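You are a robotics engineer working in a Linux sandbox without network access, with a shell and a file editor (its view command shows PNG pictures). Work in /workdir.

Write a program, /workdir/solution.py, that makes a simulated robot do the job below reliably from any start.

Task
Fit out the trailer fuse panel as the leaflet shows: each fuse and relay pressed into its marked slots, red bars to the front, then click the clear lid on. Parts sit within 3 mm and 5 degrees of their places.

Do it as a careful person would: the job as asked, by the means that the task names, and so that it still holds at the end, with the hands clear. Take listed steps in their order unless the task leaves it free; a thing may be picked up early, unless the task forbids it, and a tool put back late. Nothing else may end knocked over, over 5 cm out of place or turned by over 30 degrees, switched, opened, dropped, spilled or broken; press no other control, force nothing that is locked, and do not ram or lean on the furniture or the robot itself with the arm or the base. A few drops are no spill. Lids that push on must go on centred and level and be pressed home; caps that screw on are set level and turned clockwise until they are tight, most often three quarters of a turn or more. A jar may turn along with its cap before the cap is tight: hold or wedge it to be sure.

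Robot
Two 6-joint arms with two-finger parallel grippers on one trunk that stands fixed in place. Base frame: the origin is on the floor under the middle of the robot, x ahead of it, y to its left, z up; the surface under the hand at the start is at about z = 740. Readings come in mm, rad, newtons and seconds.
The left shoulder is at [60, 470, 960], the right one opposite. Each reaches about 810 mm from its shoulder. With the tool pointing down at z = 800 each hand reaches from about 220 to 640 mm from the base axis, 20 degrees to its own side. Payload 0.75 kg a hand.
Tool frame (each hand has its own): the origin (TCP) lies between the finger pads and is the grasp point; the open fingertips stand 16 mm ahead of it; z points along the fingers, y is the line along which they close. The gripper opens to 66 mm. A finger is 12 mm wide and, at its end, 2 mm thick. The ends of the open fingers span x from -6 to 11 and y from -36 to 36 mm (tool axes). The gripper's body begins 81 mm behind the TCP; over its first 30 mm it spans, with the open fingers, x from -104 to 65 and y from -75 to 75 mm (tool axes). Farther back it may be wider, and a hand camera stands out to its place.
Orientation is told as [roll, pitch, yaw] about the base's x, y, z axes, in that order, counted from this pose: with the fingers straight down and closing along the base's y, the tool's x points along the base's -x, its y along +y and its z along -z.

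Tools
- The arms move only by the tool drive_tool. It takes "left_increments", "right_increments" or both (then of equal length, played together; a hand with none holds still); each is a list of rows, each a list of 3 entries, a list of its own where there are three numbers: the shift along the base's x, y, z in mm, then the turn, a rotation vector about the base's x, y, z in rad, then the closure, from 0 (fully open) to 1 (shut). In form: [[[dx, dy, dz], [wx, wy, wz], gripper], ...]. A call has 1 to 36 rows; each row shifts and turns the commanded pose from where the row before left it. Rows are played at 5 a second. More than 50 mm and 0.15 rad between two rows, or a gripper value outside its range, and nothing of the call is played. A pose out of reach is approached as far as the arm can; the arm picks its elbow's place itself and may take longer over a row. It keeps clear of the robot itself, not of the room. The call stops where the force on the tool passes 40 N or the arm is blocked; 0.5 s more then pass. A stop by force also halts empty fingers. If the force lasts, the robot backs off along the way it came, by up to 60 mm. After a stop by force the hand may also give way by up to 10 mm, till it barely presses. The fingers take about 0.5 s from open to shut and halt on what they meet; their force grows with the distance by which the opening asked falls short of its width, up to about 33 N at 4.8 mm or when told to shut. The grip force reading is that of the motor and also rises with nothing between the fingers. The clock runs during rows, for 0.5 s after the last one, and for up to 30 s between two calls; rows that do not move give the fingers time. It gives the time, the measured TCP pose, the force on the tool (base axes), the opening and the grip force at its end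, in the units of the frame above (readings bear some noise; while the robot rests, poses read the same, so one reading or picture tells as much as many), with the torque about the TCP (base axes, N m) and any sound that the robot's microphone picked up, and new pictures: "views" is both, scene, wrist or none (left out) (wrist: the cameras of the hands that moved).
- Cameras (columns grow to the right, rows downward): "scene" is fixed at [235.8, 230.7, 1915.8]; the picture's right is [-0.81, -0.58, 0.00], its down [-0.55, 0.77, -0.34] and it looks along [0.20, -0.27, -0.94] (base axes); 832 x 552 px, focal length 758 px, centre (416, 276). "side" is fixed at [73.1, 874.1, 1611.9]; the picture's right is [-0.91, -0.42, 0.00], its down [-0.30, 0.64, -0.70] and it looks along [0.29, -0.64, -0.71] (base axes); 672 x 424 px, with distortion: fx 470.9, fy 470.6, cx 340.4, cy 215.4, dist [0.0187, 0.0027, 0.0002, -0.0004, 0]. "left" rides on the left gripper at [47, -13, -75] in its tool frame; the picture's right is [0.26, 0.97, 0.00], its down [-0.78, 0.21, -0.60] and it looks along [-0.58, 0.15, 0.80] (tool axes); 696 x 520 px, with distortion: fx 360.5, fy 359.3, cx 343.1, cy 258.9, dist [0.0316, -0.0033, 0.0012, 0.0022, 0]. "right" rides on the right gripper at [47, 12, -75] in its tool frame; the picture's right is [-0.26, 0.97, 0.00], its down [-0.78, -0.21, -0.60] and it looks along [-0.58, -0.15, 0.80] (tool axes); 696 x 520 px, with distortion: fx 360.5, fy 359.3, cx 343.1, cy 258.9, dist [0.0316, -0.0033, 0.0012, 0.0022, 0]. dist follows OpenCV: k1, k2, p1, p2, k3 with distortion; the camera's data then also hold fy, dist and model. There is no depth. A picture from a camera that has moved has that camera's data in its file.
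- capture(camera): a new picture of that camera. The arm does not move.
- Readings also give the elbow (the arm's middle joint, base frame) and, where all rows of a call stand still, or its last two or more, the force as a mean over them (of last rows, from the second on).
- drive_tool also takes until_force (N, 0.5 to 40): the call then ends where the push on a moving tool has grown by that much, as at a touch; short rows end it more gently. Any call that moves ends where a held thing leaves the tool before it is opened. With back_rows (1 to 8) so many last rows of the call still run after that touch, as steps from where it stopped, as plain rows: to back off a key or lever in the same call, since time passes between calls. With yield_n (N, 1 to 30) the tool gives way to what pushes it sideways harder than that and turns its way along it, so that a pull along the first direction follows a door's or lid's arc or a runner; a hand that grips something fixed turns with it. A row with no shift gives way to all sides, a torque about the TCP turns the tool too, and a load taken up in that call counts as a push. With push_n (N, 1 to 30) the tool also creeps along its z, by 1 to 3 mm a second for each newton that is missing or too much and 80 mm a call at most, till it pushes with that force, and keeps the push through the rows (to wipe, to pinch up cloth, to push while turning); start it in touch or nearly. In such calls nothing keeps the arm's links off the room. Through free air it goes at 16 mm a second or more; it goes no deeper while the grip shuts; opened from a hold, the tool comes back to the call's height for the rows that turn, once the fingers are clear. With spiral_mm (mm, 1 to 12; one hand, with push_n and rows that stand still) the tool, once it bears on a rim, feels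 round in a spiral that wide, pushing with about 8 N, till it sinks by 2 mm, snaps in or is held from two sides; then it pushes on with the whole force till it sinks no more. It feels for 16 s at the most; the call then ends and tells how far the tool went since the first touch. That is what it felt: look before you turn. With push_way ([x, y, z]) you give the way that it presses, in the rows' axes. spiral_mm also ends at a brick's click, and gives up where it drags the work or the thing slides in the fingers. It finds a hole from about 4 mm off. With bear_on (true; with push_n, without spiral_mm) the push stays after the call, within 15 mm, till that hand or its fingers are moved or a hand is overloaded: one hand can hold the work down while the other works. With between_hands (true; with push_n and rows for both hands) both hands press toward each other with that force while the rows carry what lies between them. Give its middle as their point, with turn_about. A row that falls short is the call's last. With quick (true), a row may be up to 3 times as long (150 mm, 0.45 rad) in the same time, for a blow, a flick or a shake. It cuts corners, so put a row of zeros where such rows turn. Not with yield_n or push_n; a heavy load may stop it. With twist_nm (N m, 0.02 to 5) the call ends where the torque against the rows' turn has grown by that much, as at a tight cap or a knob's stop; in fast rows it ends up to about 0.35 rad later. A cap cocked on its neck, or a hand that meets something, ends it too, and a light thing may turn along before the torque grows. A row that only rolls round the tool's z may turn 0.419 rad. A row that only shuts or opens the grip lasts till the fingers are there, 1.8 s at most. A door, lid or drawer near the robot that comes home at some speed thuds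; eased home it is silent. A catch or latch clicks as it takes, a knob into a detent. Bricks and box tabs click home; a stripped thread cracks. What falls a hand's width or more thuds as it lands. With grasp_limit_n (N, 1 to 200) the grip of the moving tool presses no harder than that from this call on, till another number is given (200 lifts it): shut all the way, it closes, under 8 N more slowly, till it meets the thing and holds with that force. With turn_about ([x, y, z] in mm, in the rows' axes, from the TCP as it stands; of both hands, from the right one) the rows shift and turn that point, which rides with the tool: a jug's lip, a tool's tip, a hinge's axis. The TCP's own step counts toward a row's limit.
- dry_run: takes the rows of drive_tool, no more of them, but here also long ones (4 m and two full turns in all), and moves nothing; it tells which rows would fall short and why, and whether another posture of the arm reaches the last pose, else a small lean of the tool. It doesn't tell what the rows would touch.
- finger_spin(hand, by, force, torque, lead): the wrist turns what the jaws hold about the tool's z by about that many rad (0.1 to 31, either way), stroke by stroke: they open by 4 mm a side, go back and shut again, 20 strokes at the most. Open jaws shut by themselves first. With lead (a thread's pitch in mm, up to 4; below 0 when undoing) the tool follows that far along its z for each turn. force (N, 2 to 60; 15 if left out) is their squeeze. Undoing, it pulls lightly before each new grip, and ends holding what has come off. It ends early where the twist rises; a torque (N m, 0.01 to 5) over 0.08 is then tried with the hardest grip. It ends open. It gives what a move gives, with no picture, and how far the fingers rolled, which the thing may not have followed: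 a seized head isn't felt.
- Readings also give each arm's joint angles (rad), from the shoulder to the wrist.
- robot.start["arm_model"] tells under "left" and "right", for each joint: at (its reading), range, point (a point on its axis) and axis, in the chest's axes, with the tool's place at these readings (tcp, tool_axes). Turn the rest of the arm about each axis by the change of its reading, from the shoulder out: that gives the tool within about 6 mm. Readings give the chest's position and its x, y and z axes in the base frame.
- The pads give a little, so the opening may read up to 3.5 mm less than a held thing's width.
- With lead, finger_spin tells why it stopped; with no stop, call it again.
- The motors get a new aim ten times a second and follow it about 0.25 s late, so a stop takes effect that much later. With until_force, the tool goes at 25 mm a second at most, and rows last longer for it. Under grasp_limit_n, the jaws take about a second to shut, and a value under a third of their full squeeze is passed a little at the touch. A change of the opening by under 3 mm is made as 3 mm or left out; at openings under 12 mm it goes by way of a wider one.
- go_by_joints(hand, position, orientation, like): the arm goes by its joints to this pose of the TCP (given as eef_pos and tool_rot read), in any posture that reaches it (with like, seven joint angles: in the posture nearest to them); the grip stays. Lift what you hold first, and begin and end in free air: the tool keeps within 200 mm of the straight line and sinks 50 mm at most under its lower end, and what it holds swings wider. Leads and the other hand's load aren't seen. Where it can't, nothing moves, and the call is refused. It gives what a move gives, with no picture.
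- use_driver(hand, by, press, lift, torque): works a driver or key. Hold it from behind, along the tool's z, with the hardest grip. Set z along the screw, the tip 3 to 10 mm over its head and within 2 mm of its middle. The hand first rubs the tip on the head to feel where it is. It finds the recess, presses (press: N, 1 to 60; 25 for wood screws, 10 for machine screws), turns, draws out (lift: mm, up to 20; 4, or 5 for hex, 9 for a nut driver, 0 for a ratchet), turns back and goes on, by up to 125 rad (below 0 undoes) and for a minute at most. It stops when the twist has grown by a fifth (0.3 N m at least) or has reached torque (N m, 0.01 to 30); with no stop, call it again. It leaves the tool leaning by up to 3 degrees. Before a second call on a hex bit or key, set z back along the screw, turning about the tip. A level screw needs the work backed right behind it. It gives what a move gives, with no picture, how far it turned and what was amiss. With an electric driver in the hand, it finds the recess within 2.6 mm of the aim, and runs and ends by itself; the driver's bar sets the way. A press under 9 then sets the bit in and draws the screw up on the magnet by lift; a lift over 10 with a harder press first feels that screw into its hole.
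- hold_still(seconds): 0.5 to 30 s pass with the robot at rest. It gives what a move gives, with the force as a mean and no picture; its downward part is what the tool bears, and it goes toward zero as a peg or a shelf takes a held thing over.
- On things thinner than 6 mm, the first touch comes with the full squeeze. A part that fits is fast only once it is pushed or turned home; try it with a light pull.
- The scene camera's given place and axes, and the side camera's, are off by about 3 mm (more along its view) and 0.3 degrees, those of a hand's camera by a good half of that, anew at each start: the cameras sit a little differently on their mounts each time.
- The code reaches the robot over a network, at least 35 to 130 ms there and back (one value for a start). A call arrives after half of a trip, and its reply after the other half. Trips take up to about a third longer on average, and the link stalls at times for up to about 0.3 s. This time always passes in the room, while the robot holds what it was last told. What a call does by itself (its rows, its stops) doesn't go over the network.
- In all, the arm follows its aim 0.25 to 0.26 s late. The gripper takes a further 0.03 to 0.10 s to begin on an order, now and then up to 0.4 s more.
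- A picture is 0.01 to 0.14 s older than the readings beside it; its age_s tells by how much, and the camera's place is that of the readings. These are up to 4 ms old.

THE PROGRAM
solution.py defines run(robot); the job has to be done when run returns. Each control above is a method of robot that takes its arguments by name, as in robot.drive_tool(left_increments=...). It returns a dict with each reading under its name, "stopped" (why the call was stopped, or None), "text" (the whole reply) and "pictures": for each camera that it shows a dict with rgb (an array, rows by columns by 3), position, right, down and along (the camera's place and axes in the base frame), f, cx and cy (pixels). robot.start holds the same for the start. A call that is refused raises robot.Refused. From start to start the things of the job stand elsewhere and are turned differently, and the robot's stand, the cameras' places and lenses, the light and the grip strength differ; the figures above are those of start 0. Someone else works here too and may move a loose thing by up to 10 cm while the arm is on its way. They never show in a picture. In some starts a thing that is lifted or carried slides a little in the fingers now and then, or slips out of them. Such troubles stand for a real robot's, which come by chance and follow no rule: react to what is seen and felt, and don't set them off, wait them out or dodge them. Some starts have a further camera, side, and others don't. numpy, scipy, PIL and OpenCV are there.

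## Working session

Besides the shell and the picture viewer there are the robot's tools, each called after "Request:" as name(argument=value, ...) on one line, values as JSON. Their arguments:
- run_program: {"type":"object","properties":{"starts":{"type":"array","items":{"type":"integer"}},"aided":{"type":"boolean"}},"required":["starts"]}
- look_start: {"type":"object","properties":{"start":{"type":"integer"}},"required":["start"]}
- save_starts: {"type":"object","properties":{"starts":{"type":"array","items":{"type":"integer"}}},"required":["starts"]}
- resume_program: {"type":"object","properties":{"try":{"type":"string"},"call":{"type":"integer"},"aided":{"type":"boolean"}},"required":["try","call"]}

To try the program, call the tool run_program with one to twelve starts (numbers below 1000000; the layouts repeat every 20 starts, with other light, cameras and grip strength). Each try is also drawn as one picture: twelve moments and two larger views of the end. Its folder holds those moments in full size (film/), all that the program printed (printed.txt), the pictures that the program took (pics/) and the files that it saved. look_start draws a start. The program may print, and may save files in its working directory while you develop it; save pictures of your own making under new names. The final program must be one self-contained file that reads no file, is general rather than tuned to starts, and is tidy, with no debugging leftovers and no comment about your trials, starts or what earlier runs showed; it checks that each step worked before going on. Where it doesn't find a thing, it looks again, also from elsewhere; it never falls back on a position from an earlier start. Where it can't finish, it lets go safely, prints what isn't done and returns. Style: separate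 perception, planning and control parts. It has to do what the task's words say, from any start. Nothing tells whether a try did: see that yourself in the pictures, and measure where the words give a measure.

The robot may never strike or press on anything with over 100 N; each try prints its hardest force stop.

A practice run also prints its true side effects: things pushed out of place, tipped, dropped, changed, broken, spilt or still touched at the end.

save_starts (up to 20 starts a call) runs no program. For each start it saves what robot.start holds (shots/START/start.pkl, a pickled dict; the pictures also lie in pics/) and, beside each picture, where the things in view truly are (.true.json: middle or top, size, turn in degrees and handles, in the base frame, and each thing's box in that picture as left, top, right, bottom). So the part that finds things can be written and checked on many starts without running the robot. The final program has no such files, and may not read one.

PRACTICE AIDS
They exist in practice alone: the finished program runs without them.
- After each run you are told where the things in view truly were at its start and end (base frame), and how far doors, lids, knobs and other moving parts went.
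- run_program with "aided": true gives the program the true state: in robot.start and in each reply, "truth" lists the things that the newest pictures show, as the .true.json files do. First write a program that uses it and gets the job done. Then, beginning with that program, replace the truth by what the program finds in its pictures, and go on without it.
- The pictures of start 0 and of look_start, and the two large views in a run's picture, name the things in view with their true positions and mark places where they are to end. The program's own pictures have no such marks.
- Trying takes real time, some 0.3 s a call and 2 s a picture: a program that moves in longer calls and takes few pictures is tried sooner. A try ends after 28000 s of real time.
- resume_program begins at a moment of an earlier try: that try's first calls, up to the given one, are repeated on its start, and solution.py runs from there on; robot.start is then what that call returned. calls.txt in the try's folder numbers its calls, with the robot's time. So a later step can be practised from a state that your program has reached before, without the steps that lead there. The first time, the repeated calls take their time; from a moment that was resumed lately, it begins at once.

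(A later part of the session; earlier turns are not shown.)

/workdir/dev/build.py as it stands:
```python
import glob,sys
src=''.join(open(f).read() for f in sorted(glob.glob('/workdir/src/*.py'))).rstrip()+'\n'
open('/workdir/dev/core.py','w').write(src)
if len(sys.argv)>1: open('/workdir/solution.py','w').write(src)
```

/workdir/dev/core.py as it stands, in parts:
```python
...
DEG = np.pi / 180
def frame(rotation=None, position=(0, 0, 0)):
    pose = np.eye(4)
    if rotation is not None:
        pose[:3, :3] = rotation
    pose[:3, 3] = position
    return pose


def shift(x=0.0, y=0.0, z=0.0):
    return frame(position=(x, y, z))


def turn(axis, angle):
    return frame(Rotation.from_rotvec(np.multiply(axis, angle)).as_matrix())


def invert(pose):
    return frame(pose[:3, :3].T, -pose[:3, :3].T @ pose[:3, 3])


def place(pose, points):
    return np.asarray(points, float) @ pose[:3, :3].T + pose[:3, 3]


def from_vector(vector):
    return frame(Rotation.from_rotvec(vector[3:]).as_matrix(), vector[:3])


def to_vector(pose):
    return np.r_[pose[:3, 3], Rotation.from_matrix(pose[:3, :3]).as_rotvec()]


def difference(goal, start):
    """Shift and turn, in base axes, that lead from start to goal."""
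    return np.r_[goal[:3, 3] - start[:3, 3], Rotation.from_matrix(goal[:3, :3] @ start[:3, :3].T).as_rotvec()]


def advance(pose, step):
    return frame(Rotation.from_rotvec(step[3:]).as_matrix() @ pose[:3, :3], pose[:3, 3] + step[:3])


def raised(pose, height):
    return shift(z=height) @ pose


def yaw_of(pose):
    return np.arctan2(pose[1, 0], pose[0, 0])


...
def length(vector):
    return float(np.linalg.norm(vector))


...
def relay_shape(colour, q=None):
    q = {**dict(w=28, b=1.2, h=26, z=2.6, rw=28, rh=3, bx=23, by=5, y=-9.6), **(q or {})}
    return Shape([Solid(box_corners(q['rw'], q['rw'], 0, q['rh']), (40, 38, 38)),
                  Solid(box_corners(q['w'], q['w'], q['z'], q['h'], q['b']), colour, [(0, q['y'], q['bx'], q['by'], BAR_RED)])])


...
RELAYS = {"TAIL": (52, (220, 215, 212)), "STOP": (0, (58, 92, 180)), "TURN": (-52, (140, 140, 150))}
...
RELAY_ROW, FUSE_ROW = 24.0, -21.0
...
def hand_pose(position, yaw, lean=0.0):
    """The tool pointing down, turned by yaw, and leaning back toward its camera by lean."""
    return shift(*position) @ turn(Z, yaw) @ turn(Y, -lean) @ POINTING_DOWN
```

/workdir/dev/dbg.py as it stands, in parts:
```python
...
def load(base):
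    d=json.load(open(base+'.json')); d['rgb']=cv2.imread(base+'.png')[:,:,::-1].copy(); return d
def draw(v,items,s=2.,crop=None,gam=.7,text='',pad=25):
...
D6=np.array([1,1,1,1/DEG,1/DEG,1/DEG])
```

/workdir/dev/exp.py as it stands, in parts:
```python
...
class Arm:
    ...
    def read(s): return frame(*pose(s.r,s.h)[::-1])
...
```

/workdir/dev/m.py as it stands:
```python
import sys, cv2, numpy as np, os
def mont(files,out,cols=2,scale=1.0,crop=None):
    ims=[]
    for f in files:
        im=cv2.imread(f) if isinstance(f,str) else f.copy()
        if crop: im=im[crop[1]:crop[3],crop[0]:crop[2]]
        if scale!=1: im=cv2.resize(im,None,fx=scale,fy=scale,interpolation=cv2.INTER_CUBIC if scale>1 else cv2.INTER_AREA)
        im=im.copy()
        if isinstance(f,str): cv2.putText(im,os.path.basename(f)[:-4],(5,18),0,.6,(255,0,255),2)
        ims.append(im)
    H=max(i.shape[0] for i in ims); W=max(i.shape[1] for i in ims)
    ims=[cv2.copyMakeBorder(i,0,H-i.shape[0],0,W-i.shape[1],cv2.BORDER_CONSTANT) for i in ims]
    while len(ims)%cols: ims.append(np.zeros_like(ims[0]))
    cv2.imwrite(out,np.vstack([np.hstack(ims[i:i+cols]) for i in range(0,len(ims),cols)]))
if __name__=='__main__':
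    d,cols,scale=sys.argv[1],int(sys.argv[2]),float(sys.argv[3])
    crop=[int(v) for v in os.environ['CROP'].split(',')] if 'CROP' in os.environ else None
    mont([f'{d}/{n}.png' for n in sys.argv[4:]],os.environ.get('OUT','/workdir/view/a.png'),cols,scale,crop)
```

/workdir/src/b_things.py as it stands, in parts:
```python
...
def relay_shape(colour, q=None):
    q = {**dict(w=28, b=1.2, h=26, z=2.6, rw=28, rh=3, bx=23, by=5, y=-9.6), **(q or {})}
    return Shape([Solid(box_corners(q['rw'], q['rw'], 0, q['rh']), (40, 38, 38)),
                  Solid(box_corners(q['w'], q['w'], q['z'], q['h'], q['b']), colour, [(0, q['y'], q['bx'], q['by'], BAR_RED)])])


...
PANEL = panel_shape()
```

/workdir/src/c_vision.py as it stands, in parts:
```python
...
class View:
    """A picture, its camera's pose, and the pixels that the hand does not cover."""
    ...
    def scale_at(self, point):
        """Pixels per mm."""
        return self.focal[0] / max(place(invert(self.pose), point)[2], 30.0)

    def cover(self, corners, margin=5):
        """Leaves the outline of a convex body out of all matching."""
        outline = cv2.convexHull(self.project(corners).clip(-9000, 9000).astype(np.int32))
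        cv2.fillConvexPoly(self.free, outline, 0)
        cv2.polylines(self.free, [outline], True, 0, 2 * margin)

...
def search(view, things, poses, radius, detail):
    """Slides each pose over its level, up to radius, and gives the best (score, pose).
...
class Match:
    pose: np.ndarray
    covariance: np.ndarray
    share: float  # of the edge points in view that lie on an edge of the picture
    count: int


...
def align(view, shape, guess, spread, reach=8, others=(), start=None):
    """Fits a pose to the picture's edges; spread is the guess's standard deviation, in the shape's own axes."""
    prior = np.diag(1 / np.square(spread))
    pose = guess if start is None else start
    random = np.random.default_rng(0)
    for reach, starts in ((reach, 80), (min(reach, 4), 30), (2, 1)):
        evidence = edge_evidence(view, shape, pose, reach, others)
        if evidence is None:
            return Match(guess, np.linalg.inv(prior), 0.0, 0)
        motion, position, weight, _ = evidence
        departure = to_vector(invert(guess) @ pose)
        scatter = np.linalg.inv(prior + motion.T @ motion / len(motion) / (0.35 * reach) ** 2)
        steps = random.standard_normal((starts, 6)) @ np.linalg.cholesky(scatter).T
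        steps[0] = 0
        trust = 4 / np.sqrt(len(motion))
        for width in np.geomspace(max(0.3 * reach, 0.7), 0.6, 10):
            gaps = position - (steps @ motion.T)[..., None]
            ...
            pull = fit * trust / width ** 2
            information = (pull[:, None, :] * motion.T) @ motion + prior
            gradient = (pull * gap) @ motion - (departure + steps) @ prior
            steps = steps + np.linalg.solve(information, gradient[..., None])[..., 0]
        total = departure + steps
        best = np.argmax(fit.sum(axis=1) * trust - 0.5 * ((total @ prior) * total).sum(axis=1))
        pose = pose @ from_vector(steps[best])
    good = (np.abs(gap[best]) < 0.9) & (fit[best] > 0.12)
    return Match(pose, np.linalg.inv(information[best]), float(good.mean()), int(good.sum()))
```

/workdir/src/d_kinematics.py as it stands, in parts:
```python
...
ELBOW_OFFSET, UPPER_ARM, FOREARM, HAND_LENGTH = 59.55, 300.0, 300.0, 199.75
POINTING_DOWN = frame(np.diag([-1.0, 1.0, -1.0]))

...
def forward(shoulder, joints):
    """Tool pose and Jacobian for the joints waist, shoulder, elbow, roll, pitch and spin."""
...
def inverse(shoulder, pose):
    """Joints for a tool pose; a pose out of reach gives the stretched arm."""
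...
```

```bash
cd /workdir; git init -q 2>/dev/null; printf 'runs/\nshots/\nview/\npics/\nstart0/\n*.pkl\n__pycache__/\n*.npy\n' > .gitignore; git add -A >/dev/null 2>&1; git -c user.name=me -c user.email=me@x commit -qm wip 2>&1 | tail -1
python3 - <<'E'
import re
p='/workdir/src/c_vision.py'; s=open(p).read()
s=s.replace('''    """Fits a pose to the picture's edges; spread is the guess's standard deviation, in the shape's own axes."""
    prior = np.diag(1 / np.square(spread))
''','''    """Fits a pose to the picture's edges; spread is the guess's covariance, in the shape's own axes."""
    prior = np.linalg.inv(spread if np.ndim(spread) == 2 else np.diag(np.square(spread)))
''')
open(p,'w').write(s)
p='/workdir/src/d_kinematics.py'; s=open(p).read()
s=s.replace('''POINTING_DOWN = frame''','''SIDES = ("left", "right")
SHOULDERS = {"left": np.array([60.0, 470.0, 960.0]), "right": np.array([60.0, -470.0, 960.0])}
POINTING_DOWN = frame''')
s+='''def read_pose(reply, side):
    rotation = Rotation.from_euler("xyz", reply[side + "_tool_rot"]).as_matrix()
    return frame(rotation, reply[side + "_eef_pos"]) @ POINTING_DOWN


def read_joints(reply, side):
    """The joint readings, refined by the finer reading of the tool's position."""
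    joints = np.array(reply[side + "_joint angles"])[[0, 1, 3, 4, 5, 6]] * ([-1, 1, 1, -1, 1, -1] if side == "left" else 1)
    pose, jacobian = forward(SHOULDERS[side], joints)
    weighted = jacobian.T / np.square([0.12] * 3 + [0.002] * 3)
    error = difference(read_pose(reply, side), pose)
    return joints + np.linalg.solve(weighted @ jacobian + np.eye(6) / 0.0006 ** 2, weighted @ error)


FINGER = np.array([(x, y, z) for xs, y, z in (((-6, 11), 0, 16), ((-6, 11), 2, 16), ((-26, 26), 0, -50), ((-26, 26), 27, -45),
                                              ((-26, 26), 0, -70), ((-26, 26), 27, -70)) for x in xs], float)


def finger_corners(opening):
    return [(FINGER + (0, opening / 2, 0)) * (1, sign, 1) for sign in (1, -1)]


'''
open(p,'w').write(s)
E
cat > src/e_calibration.py <<'E'
# ======================================================================================================================
# Perception: where the hands and the panel truly are
# ======================================================================================================================
class Calibration:
    """A Kalman filter for the panel's place and, per hand, the errors of its joint readings and of its camera's mount."""

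    PANEL_ERRORS = [5, 5, 1.5, 0.03]
    HAND_ERRORS = [0.015, 0.007, 0.007, 0.05, 0.02, 0.035] + [1.2, 1.2, 2.0, 0.004, 0.004, 0.004]
    UNEXPLAINED = np.diag(np.square([0.2, 0.2, 0.2, 0.0015, 0.0015, 0.0015]))
    BLOCKS = {"left": slice(4, 16), "right": slice(16, 28)}

    def __init__(self, start, panel):
        self.first_panel = panel
        self.given_mounts = {side: invert(read_pose(start, side)) @ View(start["pictures"][side]).pose for side in SIDES}
        self.state = np.zeros(28)
        self.covariance = np.diag(np.square(self.PANEL_ERRORS + 2 * self.HAND_ERRORS))

    @property
    def panel(self):
        return shift(*self.state[:3]) @ self.first_panel @ turn(Z, self.state[3])

    def mount(self, side):
        return self.given_mounts[side] @ from_vector(self.state[self.BLOCKS[side]][6:])

    def tool(self, side, joints):
        return forward(SHOULDERS[side], joints + self.state[self.BLOCKS[side]][:6])[0]

    def joints_for(self, side, pose):
        """The joint readings at which the tool truly has this pose."""
        return inverse(SHOULDERS[side], pose) - self.state[self.BLOCKS[side]][:6]

    def panel_from_camera(self, side, joints):
        """The panel's pose in a camera's frame, and how that changes with the state."""
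        state, poses = self.state, []
        for step in np.vstack([np.zeros(28), 1e-5 * np.eye(28)]):
            self.state = state + step
            poses.append(invert(self.tool(side, joints) @ self.mount(side)) @ self.panel)
        self.state = state
        return poses[0], np.array([to_vector(invert(poses[0]) @ pose) for pose in poses[1:]]).T / 1e-5

    def observe(self, side, joints, view, others=()):
        """Matches the panel in a hand's view, and learns from it if the match is good."""
        panel = self.panel
        _, slope = self.panel_from_camera(side, joints)
        spread = slope @ self.covariance @ slope.T + self.UNEXPLAINED
        doubt = np.sqrt(np.diag(spread)[:2].sum())
        start = panel
        if doubt > 2.5:
            yaws = np.arange(-6, 7, 3) * DEG
            _, start = search(view, [(PANEL, np.eye(4))], [panel @ turn(Z, yaw) for yaw in yaws], 8 + 2.5 * doubt, 0.7)
        reach = int(np.clip(4 + 3 * doubt * view.scale_at(panel[:3, 3]), 5, 14))
        match = align(view, PANEL, panel, spread, reach, others, start)
        if match.count < 25 or match.share < 0.6:
            return None
        seen, before = invert(view.pose) @ match.pose, self.state
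        for _ in range(3):
            expected, slope = self.panel_from_camera(side, joints)
            spread = slope @ self.covariance @ slope.T + self.UNEXPLAINED
            gain = self.covariance @ slope.T @ np.linalg.inv(spread)
            self.state = before + gain @ (to_vector(invert(expected) @ seen) + slope @ (self.state - before))
        remaining = np.linalg.inv(np.linalg.inv(spread) + match.information)
        self.covariance = self.covariance - gain @ (spread - remaining) @ gain.T
        view.pose = self.panel @ invert(seen)
        return match


E
python3 - <<'E'
p='/workdir/src/c_vision.py'; s=open(p).read()
s=s.replace("    covariance: np.ndarray\n","    information: np.ndarray  # what the picture alone tells of the pose, as an inverse covariance\n")
s=s.replace("return Match(guess, np.linalg.inv(prior), 0.0, 0)","return Match(guess, np.zeros((6, 6)), 0.0, 0)")
s=s.replace("Match(pose, np.linalg.inv(information[best]), float","Match(pose, information[best] - prior, float")
open(p,'w').write(s)
p='/workdir/src/b_things.py'; s=open(p).read()
s=s.replace("dict(w=28, b=1.2, h=26, z=2.6, rw=28, rh=3, bx=23, by=5, y=-9.6)","dict(w=27.36, b=1.1, h=25.86, z=2.6, rw=27.5, rh=3, bx=21.9, by=5.17, y=-9.75)")
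open(p,'w').write(s)
E
python3 dev/build.py
cat > dev/t20.py <<'E'
from dbg import *
P=pickle.load(open('dev/panels.pkl','rb')); print(type(P))
for s,c in ((3,(450,-30)),(16,(400,20)),(14,(500,-180))):
    L=pickle.load(open(f'runs/010_start{s}/log.pkl','rb')); st=pickle.load(open(f'shots/{s}/start.pkl','rb'))
    C=Calibration(st,shift(c[0]+3,c[1]-3,770)@turn(Z,-89*DEG))
    for tag,h,cmd,r in L:
        if h not in r.get('pictures',{}): continue
        t=time.time(); q=read_joints(r,h); tool=C.tool(h,q); v=View(r['pictures'][h],tool@C.mount(h)); p0=C.panel
        for f in finger_corners(r[h+'_width']+2): v.cover(place(tool,f))
        m=C.observe(h,q,v)
        print(s,h,m and (round(m.share,2),m.count,to_vector(invert(p0)@m.pose)*D6),round(time.time()-t,2))
    print(C.state[:4],'\n',C.state[4:].reshape(4,6)*[[1e3]*6,D6,[1e3]*6,D6]); print(np.sqrt(np.diag(C.covariance))[4:].reshape(4,6)*[[1e3]*6,D6,[1e3]*6,D6])
E
python3 dev/t20.py
```

```text
bash: line 65: git: command not found
<class 'dict'>
3 left (0.99, 386, array([-5.89, -7.02,  1.07, -1.91, -0.57,  1.61])) 0.28
3 left (0.98, 466, array([-1.04, -0.17, -0.26, -0.19, -0.08, -0.01])) 0.13
3 left (0.98, 453, array([ 1.13, -0.32,  0.34,  0.02, -0.16, -0.12])) 0.13
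3 left (0.99, 440, array([ 0.41,  0.44,  0.  ,  0.04,  0.05, -0.09])) 0.13
3 left (1.0, 426, array([ 0.18,  0.23, -0.03,  0.02,  0.01, -0.  ])) 0.1
3 left (0.98, 474, array([ 0.09, -0.03,  0.01,  0.  , -0.02,  0.02])) 0.11
3 left (1.0, 441, array([-0.32,  0.02, -0.1 ,  0.01,  0.  ,  0.04])) 0.11
3 left (0.96, 475, array([-0.02,  0.06,  0.02,  0.04,  0.02,  0.  ])) 0.13
3 left (0.98, 478, array([ 0.16,  0.04,  0.05,  0.02, -0.01, -0.03])) 0.12
3 left (0.99, 475, array([-0.14, -0.17, -0.11,  0.01,  0.03, -0.03])) 0.11
3 left (1.0, 473, array([ 0.  , -0.04, -0.14,  0.05,  0.01, -0.04])) 0.11
3 left (0.97, 430, array([-0.08, -0.16, -0.03,  0.02,  0.02, -0.02])) 0.1
3 right (0.99, 448, array([ -0.83, -10.23,  -0.53,  -2.1 ,   1.81,  -1.17])) 0.29
3 right (0.99, 415, array([ 0.78,  0.11, -0.02,  0.03,  0.  , -0.03])) 0.12
3 right (0.99, 420, array([-0.25, -0.86, -0.55,  0.05,  0.1 ,  0.07])) 0.12
3 right (1.0, 447, array([ 0.77, -0.05,  0.07, -0.03, -0.09,  0.04])) 0.13
3 right (0.99, 488, array([ 0.25, -0.  , -0.02, -0.03, -0.02,  0.01])) 0.15
3 right (0.98, 433, array([-0.37,  0.15,  0.16,  0.05,  0.16, -0.05])) 0.12
3 right (0.97, 466, array([ 0.01, -0.2 ,  0.01,  0.01,  0.04, -0.02])) 0.11
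3 right (1.0, 408, array([-0.  , -0.21, -0.33, -0.05, -0.01, -0.  ])) 0.11
3 right (1.0, 387, array([ 0.29, -0.04, -0.2 , -0.05, -0.03,  0.01])) 0.11
3 right (0.99, 427, array([-0.1 , -0.05,  0.01, -0.05,  0.03, -0.02])) 0.14
3 right (1.0, 414, array([-0.03, -0.25, -0.17, -0.03,  0.01, -0.03])) 0.12
3 right (1.0, 418, array([-0.15, -0.02, -0.01, -0.02,  0.03,  0.04])) 0.1
[-5.16  1.1   0.58 -0.02] 
 [[-15.47  -0.95  -3.75  22.88  -1.45  31.27]
 [  1.44   0.08   2.79   0.01   0.15   0.1 ]
 [ 13.73   0.81   2.11 -43.37   5.02   1.5 ]
 [  2.12   0.22   2.3   -0.12   0.06  -0.02]]
[[0.76 1.75 1.88 0.66 1.21 4.46]
 [0.36 0.48 0.4  0.07 0.15 0.19]
 [0.88 1.7  1.69 0.66 1.3  4.54]
 [0.29 0.36 0.38 0.07 0.14 0.19]]
16 left (0.97, 480, array([ 4.21, -6.71,  3.69, -1.23, -2.42, -0.31])) 0.34
16 left (0.98, 461, array([ 0.11,  0.18,  0.83,  0.09, -0.29,  0.14])) 0.16
16 left (0.96, 475, array([-0.67,  0.08,  0.04, -0.03,  0.04,  0.07])) 0.16
16 left (0.98, 431, array([-0.77, -0.12, -0.12, -0.03,  0.11,  0.03])) 0.15
16 left (0.95, 470, array([ 0.17,  0.16,  0.26, -0.02, -0.15,  0.03])) 0.23
16 left (1.0, 426, array([ 0.19,  0.06,  0.04, -0.05,  0.08, -0.13])) 0.27
16 left (0.99, 436, array([-0.37,  0.61,  0.04, -0.02, -0.05, -0.01])) 0.14
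16 left (0.99, 429, array([-0.11, -0.15, -0.35, -0.06, -0.02,  0.02])) 0.13
16 left (0.98, 448, array([ 0.35,  0.08, -0.06, -0.01, -0.04, -0.01])) 0.15
16 left (1.0, 403, array([-0.1 ,  0.12, -0.12, -0.05, -0.01, -0.02])) 0.11
16 left (0.98, 361, array([-0.14, -0.15, -0.03, -0.03, -0.01, -0.04])) 0.09
16 left (0.97, 341, array([ 0.51,  0.29,  0.01, -0.01,  0.02, -0.03])) 0.09
16 right (0.96, 411, array([ 7.91,  4.17, -1.11, -0.07, -1.25,  0.6 ])) 0.26
16 right (0.96, 439, array([-0.1 , -0.38, -0.25, -0.04, -0.  , -0.01])) 0.11
16 right (0.99, 443, array([-0.01,  0.38, -0.27, -0.01, -0.1 ,  0.02])) 0.11
16 right (0.95, 402, array([ 0.06, -0.57,  0.11, -0.01, -0.  ,  0.1 ])) 0.11
16 right (0.94, 467, array([ 0.36, -0.28, -0.16, -0.05, -0.09,  0.02])) 0.11
16 right (0.94, 454, array([ 0.05, -0.18, -0.06,  0.01, -0.02, -0.01])) 0.11
16 right (0.96, 457, array([-0.09,  0.45,  0.21,  0.04, -0.02,  0.04])) 0.11
16 right (0.95, 433, array([ 0.34, -0.03, -0.1 , -0.01, -0.06,  0.03])) 0.11
16 right (0.97, 467, array([-0.02, -0.42,  0.09, -0.01, -0.07,  0.08])) 0.12
16 right (0.93, 461, array([ 0.36, -0.03, -0.1 , -0.  , -0.05,  0.04])) 0.12
16 right (0.96, 404, array([-0.07,  0.05, -0.02, -0.01, -0.04,  0.04])) 0.1
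16 right (0.89, 339, array([-0.19,  0.14,  0.16,  0.04, -0.04, -0.1 ])) 0.09
[-4.56  6.83  1.46 -0.01] 
 [[ -9.47   2.28  -3.14  46.86  24.46 -11.58]
 [  0.79  -0.06  -0.69  -0.12  -0.02  -0.05]
 [  5.45  -0.33  -4.68   9.28  -5.77  20.43]
 [ -0.17  -0.69  -1.9   -0.25   0.07   0.09]]
[[0.86 1.84 1.81 0.7  1.13 4.53]
 [0.3  0.42 0.44 0.06 0.15 0.19]
 [0.74 1.67 1.67 0.68 1.25 4.42]
 [0.34 0.4  0.34 0.07 0.15 0.19]]
14 left (0.95, 473, array([-5.51, -0.56, 15.78, -4.44, -4.49,  3.65])) 0.32
14 left (0.96, 475, array([ 0.01,  0.28,  0.33,  0.02, -0.07,  0.05])) 0.11
14 left (0.97, 482, array([ 0.52,  0.1 ,  0.09, -0.02, -0.02, -0.04])) 0.1
14 left (0.97, 481, array([ 0.14, -0.03, -0.08, -0.01, -0.03,  0.02])) 0.12
14 left (0.97, 471, array([ 0.5 , -0.45,  0.36,  0.02, -0.13, -0.  ])) 0.1
14 left (0.96, 467, array([ 0.  , -0.13,  0.06,  0.  , -0.01, -0.  ])) 0.11
14 left (0.97, 472, array([ 0.2 , -0.28,  0.17,  0.03, -0.02, -0.02])) 0.11
14 left (0.98, 487, array([ 0.19,  0.31,  0.36,  0.03, -0.02,  0.05])) 0.11
14 left (0.96, 456, array([-0.13, -0.07, -0.01, -0.01, -0.  , -0.02])) 0.1
14 left (0.95, 449, array([-0.1 , -0.08,  0.05,  0.02, -0.02,  0.  ])) 0.11
14 left (0.98, 422, array([-0.07, -0.32, -0.1 ,  0.  , -0.01,  0.02])) 0.1
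14 left (0.98, 427, array([ 0.03,  0.13,  0.05,  0.  ,  0.03, -0.01])) 0.1
14 right (0.98, 443, array([12.78,  2.18, -1.82, -0.  , -1.49, -1.02])) 0.28
14 right (0.98, 436, array([-0.24, -0.25, -0.29, -0.09, -0.06,  0.08])) 0.11
14 right (0.98, 450, array([-0.04,  0.59,  0.24,  0.06,  0.04,  0.02])) 0.11
14 right (0.97, 446, array([-0.25,  0.16,  0.37,  0.12,  0.08, -0.03])) 0.14
14 right (0.95, 457, array([-0.53,  0.08,  0.1 ,  0.07,  0.09,  0.  ])) 0.12
14 right (1.0, 406, array([-0.29,  0.12,  0.14, -0.06,  0.01,  0.04])) 0.1
14 right (0.96, 465, array([-0.37,  0.15,  0.22,  0.05, -0.01,  0.04])) 0.12
14 right (1.0, 414, array([-0.17,  0.33,  0.13, -0.04,  0.03, -0.05])) 0.11
14 right (0.99, 489, array([ 0.08, -0.07, -0.03, -0.04, -0.02,  0.01])) 0.13
14 right (0.96, 417, array([-0.29, -0.04,  0.19, -0.17,  0.04,  0.16])) 0.12
14 right (0.98, 476, array([ 0.22,  0.02, -0.13, -0.01, -0.07,  0.03])) 0.17
14 right (0.99, 453, array([-0.06, -0.  ,  0.06, -0.04, -0.02, -0.01])) 0.11
[-2.98  8.68  1.32 -0.01] 
 [[-18.33   7.66  -3.72  80.15  23.86  51.38]
 [ -1.37   0.25   4.83  -0.14   0.22   0.27]
 [  3.27  -4.99   3.17  23.57 -17.81 -21.91]
 [ -1.39  -0.85  -2.88  -0.23   0.02   0.05]]
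[[1.32 3.09 4.23 1.62 3.07 5.21]
 [0.67 1.03 0.88 0.15 0.16 0.19]
 [2.15 1.81 1.87 0.61 1.31 4.77]
 [0.3  0.33 0.29 0.05 0.14 0.19]]
```

```bash
cd /workdir; cat > src/g_arm.py <<'E'
# ======================================================================================================================
# Control: one arm
# ======================================================================================================================
class Arm:
    """Keeps track of the commanded pose (the aim), which the soft joints follow only roughly."""

    def __init__(self, robot, side, calibration):
        self.robot, self.side, self.calibration = robot, side, calibration
        self.shoulder = SHOULDERS[side]
        self.read(robot.start)
        self.aim = read_pose(robot.start, side)
        self.closure = 0.0

    def read(self, reply):
        self.reply = reply
        self.joints = read_joints(reply, self.side)
        self.opening = reply[self.side + "_width"]
        self.force = np.array(reply.get(self.side + "_mean force", reply[self.side + "_ft_force"]), float)

    @property
    def pose(self):
        return self.calibration.tool(self.side, self.joints)

    def play(self, aims, **options):
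        """Drives through aims, one a row. Gives False if the robot stopped on the way."""
        for first in range(0, len(aims), 36):
            rows = []
            for aim in aims[first:first + 36]:
                step = difference(aim, self.aim)
                rows.append([step[:3].tolist(), step[3:].tolist(), self.closure])
                self.aim = aim
            self.read(self.robot.drive_tool(**{self.side + "_increments": rows}, views="none", **options))
            if self.reply["stopped"]:
                self.aim = read_pose(self.reply, self.side)
                return False
        return True

    def nudge(self, step, pace=25.0, rest=0, **options):
        """Moves the aim straight by a shift and turn, at pace mm a row."""
        step = np.r_[step, np.zeros(6 - len(step))]
        count = int(np.ceil(max(length(step[:3]) / pace, length(step[3:]) / 0.12, 1)))
        return self.play([advance(self.aim, step * min(k / count, 1)) for k in range(1, count + rest + 1)], **options)

    def aim_for(self, pose):
        return forward(self.shoulder, self.calibration.joints_for(self.side, pose))[0]

    def go(self, pose, **options):
        return self.nudge(difference(self.aim_for(pose), self.aim), **options)

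    def swing(self, pose):
        """Goes to a distant pose by turning all joints evenly."""
        first, last = inverse(self.shoulder, self.aim), self.calibration.joints_for(self.side, pose)
        path = [forward(self.shoulder, joints)[0] for joints in np.linspace(first, last, 9)]
        steps = np.array([difference(b, a) for a, b in zip(path, path[1:])])
        count = int(np.ceil(8 * max(np.linalg.norm(steps[:, :3], axis=1).max() / 35, np.linalg.norm(steps[:, 3:], axis=1).max() / 0.13)))
        return self.play([forward(self.shoulder, joints)[0] for joints in np.linspace(first, last, count + 2)[1:]])

    def grip(self, opening, **options):
        self.closure = float(np.clip(1 - opening / 66, 0, 1))
        return self.play([self.aim] * 4, **options)

    def look(self):
        self.read(self.robot.capture(camera=self.side))
        view = View(self.reply["pictures"][self.side], self.pose @ self.calibration.mount(self.side))
        for corners in finger_corners(self.opening + 2):
            view.cover(place(self.pose, corners))
        return view

    def axes(self):
        """Outward, around and up, as seen from the shoulder."""
        outward = np.array([np.cos(self.joints[0]), np.sin(self.joints[0]), 0])
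        return np.array([outward, np.cross(Z, outward), Z])


E
python3 dev/build.py
cat > dev/x.py <<'E'
import sys, pickle
sys.path.insert(0,'/workdir/dev')
from dbg import *
import core
LOG=[]; PICS=[]
class Rec:
    def __init__(s,robot): s.r=robot; s.start=robot.start; s.Refused=robot.Refused; s.n=0; LOG.append(('start',{},dict(robot.start)))
    def __getattr__(s,name):
        def call(**kw):
            r=getattr(s.r,name)(**kw); s.n+=1; LOG.append((name,kw,dict(r)))
            extra=[l for l in r['text'].split('\n') if any(w in l.lower() for w in ('sound','click','thud','heard','slip','short','stopp'))]
            if r.get('stopped') or extra: print('   call',s.n,name,r.get('stopped'),extra)
            return r
        return call
def dump(): pickle.dump(LOG,open('log.pkl','wb'))
def snap(v,items,name,s=640,crop='auto',**k): cv2.imwrite(name+'.png',draw(v,items,s,crop,**k))
def setup(robot,c):
    C=Calibration(robot.start,shift(c[0],c[1],770)@turn(Z,-90*DEG)); A={h:Arm(robot,h,C) for h in SIDES}
    for h,sg in (('left',1),('right',-1)): A[h].swing(hand_pose((300,400*sg,1000),-30*sg*DEG))
    return C,A
def park(a): sg=1 if a.side=='left' else -1; a.swing(hand_pose((300,400*sg,1000),-30*sg*DEG))
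def survey(a,C):
    sg=-1 if a.side=='left' else 1; p=C.panel[:3,3]
    for yaw,lean,z in ((0,10,110),(45,25,80),(100,15,70),(60,40,70)):
        a.swing(hand_pose(p+(0,0,z)-turn(Z,sg*yaw*DEG)[:3,0]*30,sg*yaw*DEG,lean*DEG)); v=a.look(); p0=C.panel; m=C.observe(a.side,a.joints,v); print('survey',m and (round(m.share,2),to_vector(invert(p0)@m.pose)*D6))
def approach(a,goal,lead=(-5,5,14),tol=.4,n=12,verbose=False):
    B=a.axes(); lead=np.array(lead,float); L=lead@B
    a.go(advance(goal,np.r_[2.5*L,0,0,0])); e=difference(goal,a.pose); a.nudge(e+np.r_[1.5*L,0,0,0]); out=[]
    for i in range(n):
        e=difference(goal,a.pose); c=B@e[:3]; out.append(c); step=np.where(c*lead<0,c*.55,0)
        if i and (np.abs(step)<np.array([tol,tol,2*tol])*.55).all(): break
        a.nudge(step@B)
    print('approach',i,e*D6,*([' | '.join('%.1f %.1f %.1f'%tuple(c) for c in out)] if verbose else []))
def truth(r,name): return [t for t in r.get('truth',[]) if name in t['name']]
def grasp_frame(yaw,lean,z): return hand_pose((0,0,z),yaw,lean)
def in_tool(pose_in_tool,sd):
    "covariance in the part's axes from sd in tool axes"
    R=np.kron(np.eye(2),pose_in_tool[:3,:3]); return R.T@np.diag(np.square(sd))@R
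E
cat > solution.py <<'E'
import sys
sys.path.insert(0,'/workdir/dev')
from x import *
def run(robot):
    try: main(Rec(robot))
    finally: dump()
def main(robot):
    C,A=setup(robot,(450,-30)); a=A['right']; survey(a,C)
    sh=relay_shape(RELAYS['STOP'][1]); P=shift(503,-225,760)@turn(Z,-103*DEG); G=grasp_frame(90*DEG,20*DEG,16)
    a.closure=1-46/66; a.swing(raised(P@G,70))
    for h,sp in ((45,4),(25,1.5)):
        a.go(raised(P@G,h)); v=a.look(); P[2,3]=C.panel[2,3]-10
        sc,st=search(v,[(sh,np.eye(4))],[P],3*sp,1.5)
        m=align(v,sh,P,[sp,sp,.5,.006,.006,.05],8,start=st); print('part',sc,m.share,m.count,to_vector(invert(P)@m.pose)*D6); snap(v,[(sh,m.pose)],f'part{h}')
        P=shift(*m.pose[:3,3])@turn(Z,yaw_of(m.pose))
    approach(a,P@G,(-2,2,12),verbose=True)
    v=a.look(); m=align(v,sh,P,[1,1,.5,.006,.006,.02],6); print('part',m.share,m.count,to_vector(invert(P)@m.pose)*D6); snap(v,[(sh,m.pose)],'part0'); P=m.pose
    a.grip(0); H=invert(a.pose)@P; print('closed',a.opening,to_vector(G@H)*D6,a.force)
    def inhand(H,sd,name):
        v=a.look(); m=align(v,sh,a.pose@H,in_tool(H,sd),8); H2=invert(a.pose)@m.pose; print('inhand',m.share,m.count,to_vector(invert(H)@H2)*D6); 
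        return v,H2
    v,H=inhand(H,[1,1.5,1,.02,.02,.02],'h0'); snap(v,[(sh,a.pose@H)],'h0')
    a.nudge([0,0,60],10); v,H=inhand(H,[1,.3,1,.005,.03,.005],'h1'); snap(v,[(sh,a.pose@H)],'h1')
    slot=lambda:C.panel@shift(0,RELAY_ROW,0)
    a.swing(raised(slot()@invert(H),50))
    def look(name):
        nonlocal H
        v,H=inhand(H,[.5,.2,.5,.004,.01,.004],name); p0=C.panel; cam=v.pose; m=C.observe(a.side,a.joints,v,[(sh,a.pose@H)]); print('panel',m and (m.share,m.count,to_vector(invert(p0)@m.pose)*D6))
        part=v.pose@invert(C.mount(a.side))@H; print(name,'rel',to_vector(invert(slot())@part)*D6); snap(v,[(sh,part),(PANEL,C.panel)],name,1.5,None)
    look('over')
    for k,off in enumerate(((0,0),(1,0),(0,1),(-1,0),(0,-1),(0,2),(2,0))):
        goal=slot()@shift(*off,0)@invert(H)
        approach(a,raised(goal,15),verbose=True)
        if k==0: look('near')
        goal=slot()@shift(*off,0)@invert(H)
        for i in range(9):
            e=difference(goal,a.pose); a.nudge([.5*e[0],.5*e[1],-1.5],rest=1); r=to_vector(invert(slot())@a.pose@H)*D6; print('  ',off,r,a.force)
            if r[2]<6: break
        look(f'down{k}')
        a.nudge([0,0,40],8)
E
```

```text
(no output)
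```

Request:
run_program(starts=[3], aided=true)

```text
start 3: the program crashed; ended at 9 s after 4 calls; force stops 0; side effects: none; picture: runs/012_start3/film.png
truly, at the start (base frame, mm): plug-in relay middle [440.0, -211.0, 767.0], turned -13.0 degrees; plug-in relay middle [503.0, -225.0, 767.0], turned -103.0 degrees; plug-in relay middle [378.0, -197.0, 767.0], turned 167.0 degrees; maxi fuse middle [466.0, 222.0, 765.0], turned -61.0 degrees; maxi fuse middle [385.0, 178.0, 765.0], turned -61.0 degrees; maxi fuse middle [507.0, 244.0, 765.0], turned -61.0 degrees; maxi fuse middle [426.0, 200.0, 765.0], turned -61.0 degrees; clear panel lid middle [297.0, 2.0, 770.0], turned -99.0 degrees; wooden fuse block middle [446.0, 211.0, 750.0], turned -61.0 degrees; banded short socket middle [360.0, 385.0, 759.0], turned -61.0 degrees; wooden relay block middle [440.0, -211.0, 750.0], turned -103.0 degrees; banded short socket middle [435.0, 380.0, 759.0], turned -77.0 degrees; banded deep socket middle [520.0, 380.0, 778.0], turned -109.0 degrees; banded short socket middle [370.0, 450.0, 759.0], turned -135.0 degrees; banded short socket middle [445.0, 445.0, 759.0], turned -93.0 degrees; fuse panel leaflet middle [682.0, -89.0, 873.0], turned -83.0 degrees
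truly, at the end (base frame, mm): plug-in relay middle [440.0, -211.0, 767.0], turned -13.0 degrees; plug-in relay middle [503.0, -225.0, 767.0], turned -103.0 degrees; plug-in relay middle [378.0, -197.0, 767.0], turned 167.0 degrees; maxi fuse middle [466.0, 222.0, 765.0], turned -61.0 degrees; maxi fuse middle [385.0, 178.0, 765.0], turned -61.0 degrees; maxi fuse middle [507.0, 244.0, 765.0], turned -61.0 degrees; maxi fuse middle [426.0, 200.0, 765.0], turned -61.0 degrees; clear panel lid middle [297.0, 2.0, 770.0], turned -99.0 degrees; wooden relay block middle [440.0, -211.0, 750.0], turned -103.0 degrees; banded short socket middle [360.0, 385.0, 759.0], turned -61.0 degrees; banded short socket middle [370.0, 450.0, 759.0], turned -135.0 degrees; fuse panel leaflet middle [682.0, -89.0, 873.0], turned -83.0 degrees; wooden fuse block middle [446.0, 211.0, 750.0], turned -61.0 degrees; banded short socket middle [435.0, 380.0, 759.0], turned -77.0 degrees; banded short socket middle [445.0, 445.0, 759.0], turned -93.0 degrees; banded deep socket middle [520.0, 380.0, 778.0], turned -109.0 degrees
Traceback (most recent call last):
  File "solution.py", line 5, in run
    try: main(Rec(robot))
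         ~~~~^^^^^^^^^^^^
  File "solution.py", line 8, in main
    C,A=setup(robot,(450,-30)); a=A['right']; survey(a,C)
                                              ~~~~~~^^^^^
  File "/workdir/dev/x.py", line 25, in survey
    a.swing(hand_pose(p+(0,0,z)-turn(Z,sg*yaw*DEG)[:3,0]*30,sg*yaw*DEG,lean*DEG)); v=a.look(); p0=C.panel; m=C.observe(a.side,a.joints,v); print('survey',m and (round(m.share,2),to_vector(invert(p0)@m.pose)*D6))
                                                                                     ~~~~~~^^
  File "/workdir/dev/core.py", line 615, in look
    self.read(self.robot.capture(camera=self.side))
    ~~~~~~~~~^^^^^^^^^^^^^^^^^^^^^^^^^^^^^^^^^^^^^^
  File "/workdir/dev/core.py", line 568, in read
    self.joints = read_joints(reply, self.side)
                  ~~~~~~~~~~~^^^^^^^^^^^^^^^^^^
  File "/workdir/dev/core.py", line 472, in read_joints
    joints = np.array(reply[side + "_joint angles"])[[0, 1, 3, 4, 5, 6]] * ([-1, 1, 1, -1, 1, -1] if side == "left" else 1)
                      ~~~~~^^^^^^^^^^^^^^^^^^^^^^^^
KeyError: 'right_joint angles'
```

```bash
cd /workdir; python3 - <<'E'
p='/workdir/src/g_arm.py'; s=open(p).read()
s=s.replace("def play(self, aims, **options):","def play(self, aims, views=\"none\", **options):").replace('rows}, views="none", **options','rows}, views=views, **options')
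s=s.replace("        self.read(self.robot.capture(camera=self.side))\n","        self.play([self.aim], views=\"wrist\")\n")
open(p,'w').write(s)
E
python3 dev/build.py
```

```text
(no output)
```

Request:
run_program(starts=[3], aided=true)

```text
start 3: the program ran to its end; ended at 181 s after 182 calls; force stops 0; side effects: fp stop is still touched; picture: runs/013_start3/film.png
truly, at the start (base frame, mm): plug-in relay middle [440.0, -211.0, 767.0], turned -13.0 degrees; plug-in relay middle [503.0, -225.0, 767.0], turned -103.0 degrees; plug-in relay middle [378.0, -197.0, 767.0], turned 167.0 degrees; maxi fuse middle [466.0, 222.0, 765.0], turned -61.0 degrees; maxi fuse middle [385.0, 178.0, 765.0], turned -61.0 degrees; maxi fuse middle [507.0, 244.0, 765.0], turned -61.0 degrees; maxi fuse middle [426.0, 200.0, 765.0], turned -61.0 degrees; clear panel lid middle [297.0, 2.0, 770.0], turned -99.0 degrees; wooden fuse block middle [446.0, 211.0, 750.0], turned -61.0 degrees; banded short socket middle [360.0, 385.0, 759.0], turned -61.0 degrees; wooden relay block middle [440.0, -211.0, 750.0], turned -103.0 degrees; banded short socket middle [435.0, 380.0, 759.0], turned -77.0 degrees; banded deep socket middle [520.0, 380.0, 778.0], turned -109.0 degrees; banded short socket middle [370.0, 450.0, 759.0], turned -135.0 degrees; banded short socket middle [445.0, 445.0, 759.0], turned -93.0 degrees; fuse panel leaflet middle [682.0, -89.0, 873.0], turned -83.0 degrees
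truly, at the end (base frame, mm): plug-in relay middle [439.0, -210.0, 767.0], turned -13.0 degrees; plug-in relay middle [467.0, -38.0, 801.0], turned -90.0 degrees; plug-in relay middle [377.0, -196.0, 767.0], turned 167.0 degrees; maxi fuse middle [466.0, 222.0, 765.0], turned -61.0 degrees; maxi fuse middle [385.0, 178.0, 765.0], turned -61.0 degrees; maxi fuse middle [507.0, 244.0, 765.0], turned -61.0 degrees; maxi fuse middle [426.0, 200.0, 765.0], turned -61.0 degrees; clear panel lid middle [297.0, 2.0, 770.0], turned -99.0 degrees; wooden relay block middle [439.0, -211.0, 750.0], turned -103.0 degrees; fuse panel leaflet middle [682.0, -89.0, 873.0], turned -83.0 degrees; banded short socket middle [360.0, 385.0, 759.0], turned -61.0 degrees; wooden fuse block middle [446.0, 211.0, 750.0], turned -61.0 degrees; banded short socket middle [370.0, 450.0, 759.0], turned -135.0 degrees; banded short socket middle [435.0, 380.0, 759.0], turned -77.0 degrees; banded short socket middle [445.0, 445.0, 759.0], turned -93.0 degrees; banded deep socket middle [520.0, 380.0, 778.0], turned -109.0 degrees
13.98  0.09  1.15 -0.04] [0.8 2.7 0.6]
   (0, -1) [-1.79  0.71 11.29  0.15  1.08  0.17] [1.1 3.4 3.2]
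   (0, -1) [-1.79  0.66 11.31  0.39  1.16  0.45] [2.7 5.4 5.7]
   (0, -1) [-1.75  0.63 11.3   0.51  1.34  0.48] [3.7 5.7 5.5]
   (0, -1) [-1.66  0.57 11.31  0.66  1.51  0.52] [3.6 4.7 6.4]
   (0, -1) [-1.65  0.55 11.34  0.89  1.69  0.57] [2.6 6.1 5.8]
   (0, -1) [-1.59  0.59 11.29  0.95  1.69  0.64] [4.1 5.6 6.9]
inhand 0.5608108108108109 83 [ 0.   -0.06  0.04 -0.03  0.02 -0.01]
panel (0.9951219512195122, 204, array([ 0.16,  0.02, -0.07, -0.01, -0.03,  0.02]))
down4 rel [-1.64  0.42 11.54  0.94  1.75  0.61]
approach 8 [-1.12 -1.02 -0.35 -0.91  0.25 -0.31] 12.4 -10.7 -24.5 | 4.4 -3.1 -16.6 | 1.8 -3.4 -7.3 | -0.0 -1.6 -4.6 | -0.3 -1.3 -2.3 | -0.7 -0.5 -2.5 | -1.1 0.1 -2.4 | -2.1 -0.0 -2.4 | -1.5 0.2 -0.3
   (0, 2) [-1.85  3.53 15.15  0.31  1.01  0.34] [-1.5 -1.   1. ]
   (0, 2) [-3.19  4.1  14.88  0.51  1.34  0.51] [2.1 0.6 0.4]
   (0, 2) [-1.29  3.4  11.71  0.5   1.1   0.45] [0.1 0.3 0.2]
   (0, 2) [-1.17  3.67 11.34  0.65  1.06  0.44] [2.  4.  5.8]
   (0, 2) [-1.28  3.66 11.29  0.88  1.33  0.4 ] [2.9 4.2 6.5]
   (0, 2) [-1.17  3.63 11.39  0.96  1.3   0.48] [3.3 4.7 7.2]
   (0, 2) [-1.22  3.52 11.43  1.2   1.47  0.51] [2.5 3.6 7.5]
   (0, 2) [-1.28  3.66 11.31  1.26  1.53  0.47] [2.3 2.9 9.2]
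   (0, 2) [-1.12  3.53 11.41  1.41  1.72  0.5 ] [1.7 3.1 9.4]
inhand 0.5675675675675675 84 [-0.01  0.06 -0.05 -0.02  0.02 -0.01]
panel (0.9950980392156863, 203, array([ 0.07, -0.04, -0.11, -0.01, -0.  ,  0.  ]))
down5 rel [-1.2   3.62 11.51  1.41  1.74  0.5 ]
approach 6 [ 0.14 -0.34 -0.01 -0.37  0.06  0.26] 10.6 -11.3 -29.2 | 5.9 -4.0 -14.4 | 3.1 -4.1 -8.0 | 1.1 -0.3 -2.6 | 0.2 -0.5 -1.2 | -0.2 -0.5 -1.3 | -0.2 -0.3 -0.0
   (2, 0) [ 1.87  0.81 13.65  0.07  0.4  -0.26] [-4.6 -5.3  1.3]
   (2, 0) [ 0.76  1.53 14.01  0.25  0.69 -0.16] [-0.3 -1.7  1. ]
   (2, 0) [-0.35  2.4  14.06  0.5   0.93  0.01] [1.6 2.5 0.9]
   (2, 0) [ 0.69  1.87 11.39  0.52  0.79  0.22] [2.1 3.6 4.8]
   (2, 0) [ 0.68  1.85 11.4   0.56  0.83  0.28] [2.7 5.4 5.8]
   (2, 0) [ 0.67  1.83 11.4   0.79  1.01  0.28] [2.1 5.2 6.4]
   (2, 0) [ 0.78  1.81 11.38  0.98  1.15  0.4 ] [2.1 4.1 7.8]
   (2, 0) [ 0.68  1.89 11.4   1.09  1.25  0.36] [2.3 4.7 7. ]
   (2, 0) [ 0.79  1.83 11.33  1.22  1.38  0.42] [3.4 4.4 7.8]
inhand 0.5337837837837838 79 [ 0.   -0.02 -0.02 -0.02  0.01 -0.  ]
panel (0.9900990099009901, 200, array([-0.01, -0.01,  0.08, -0.  ,  0.02, -0.  ]))
down6 rel [ 0.93  1.7  11.34  1.19  1.39  0.44]
```

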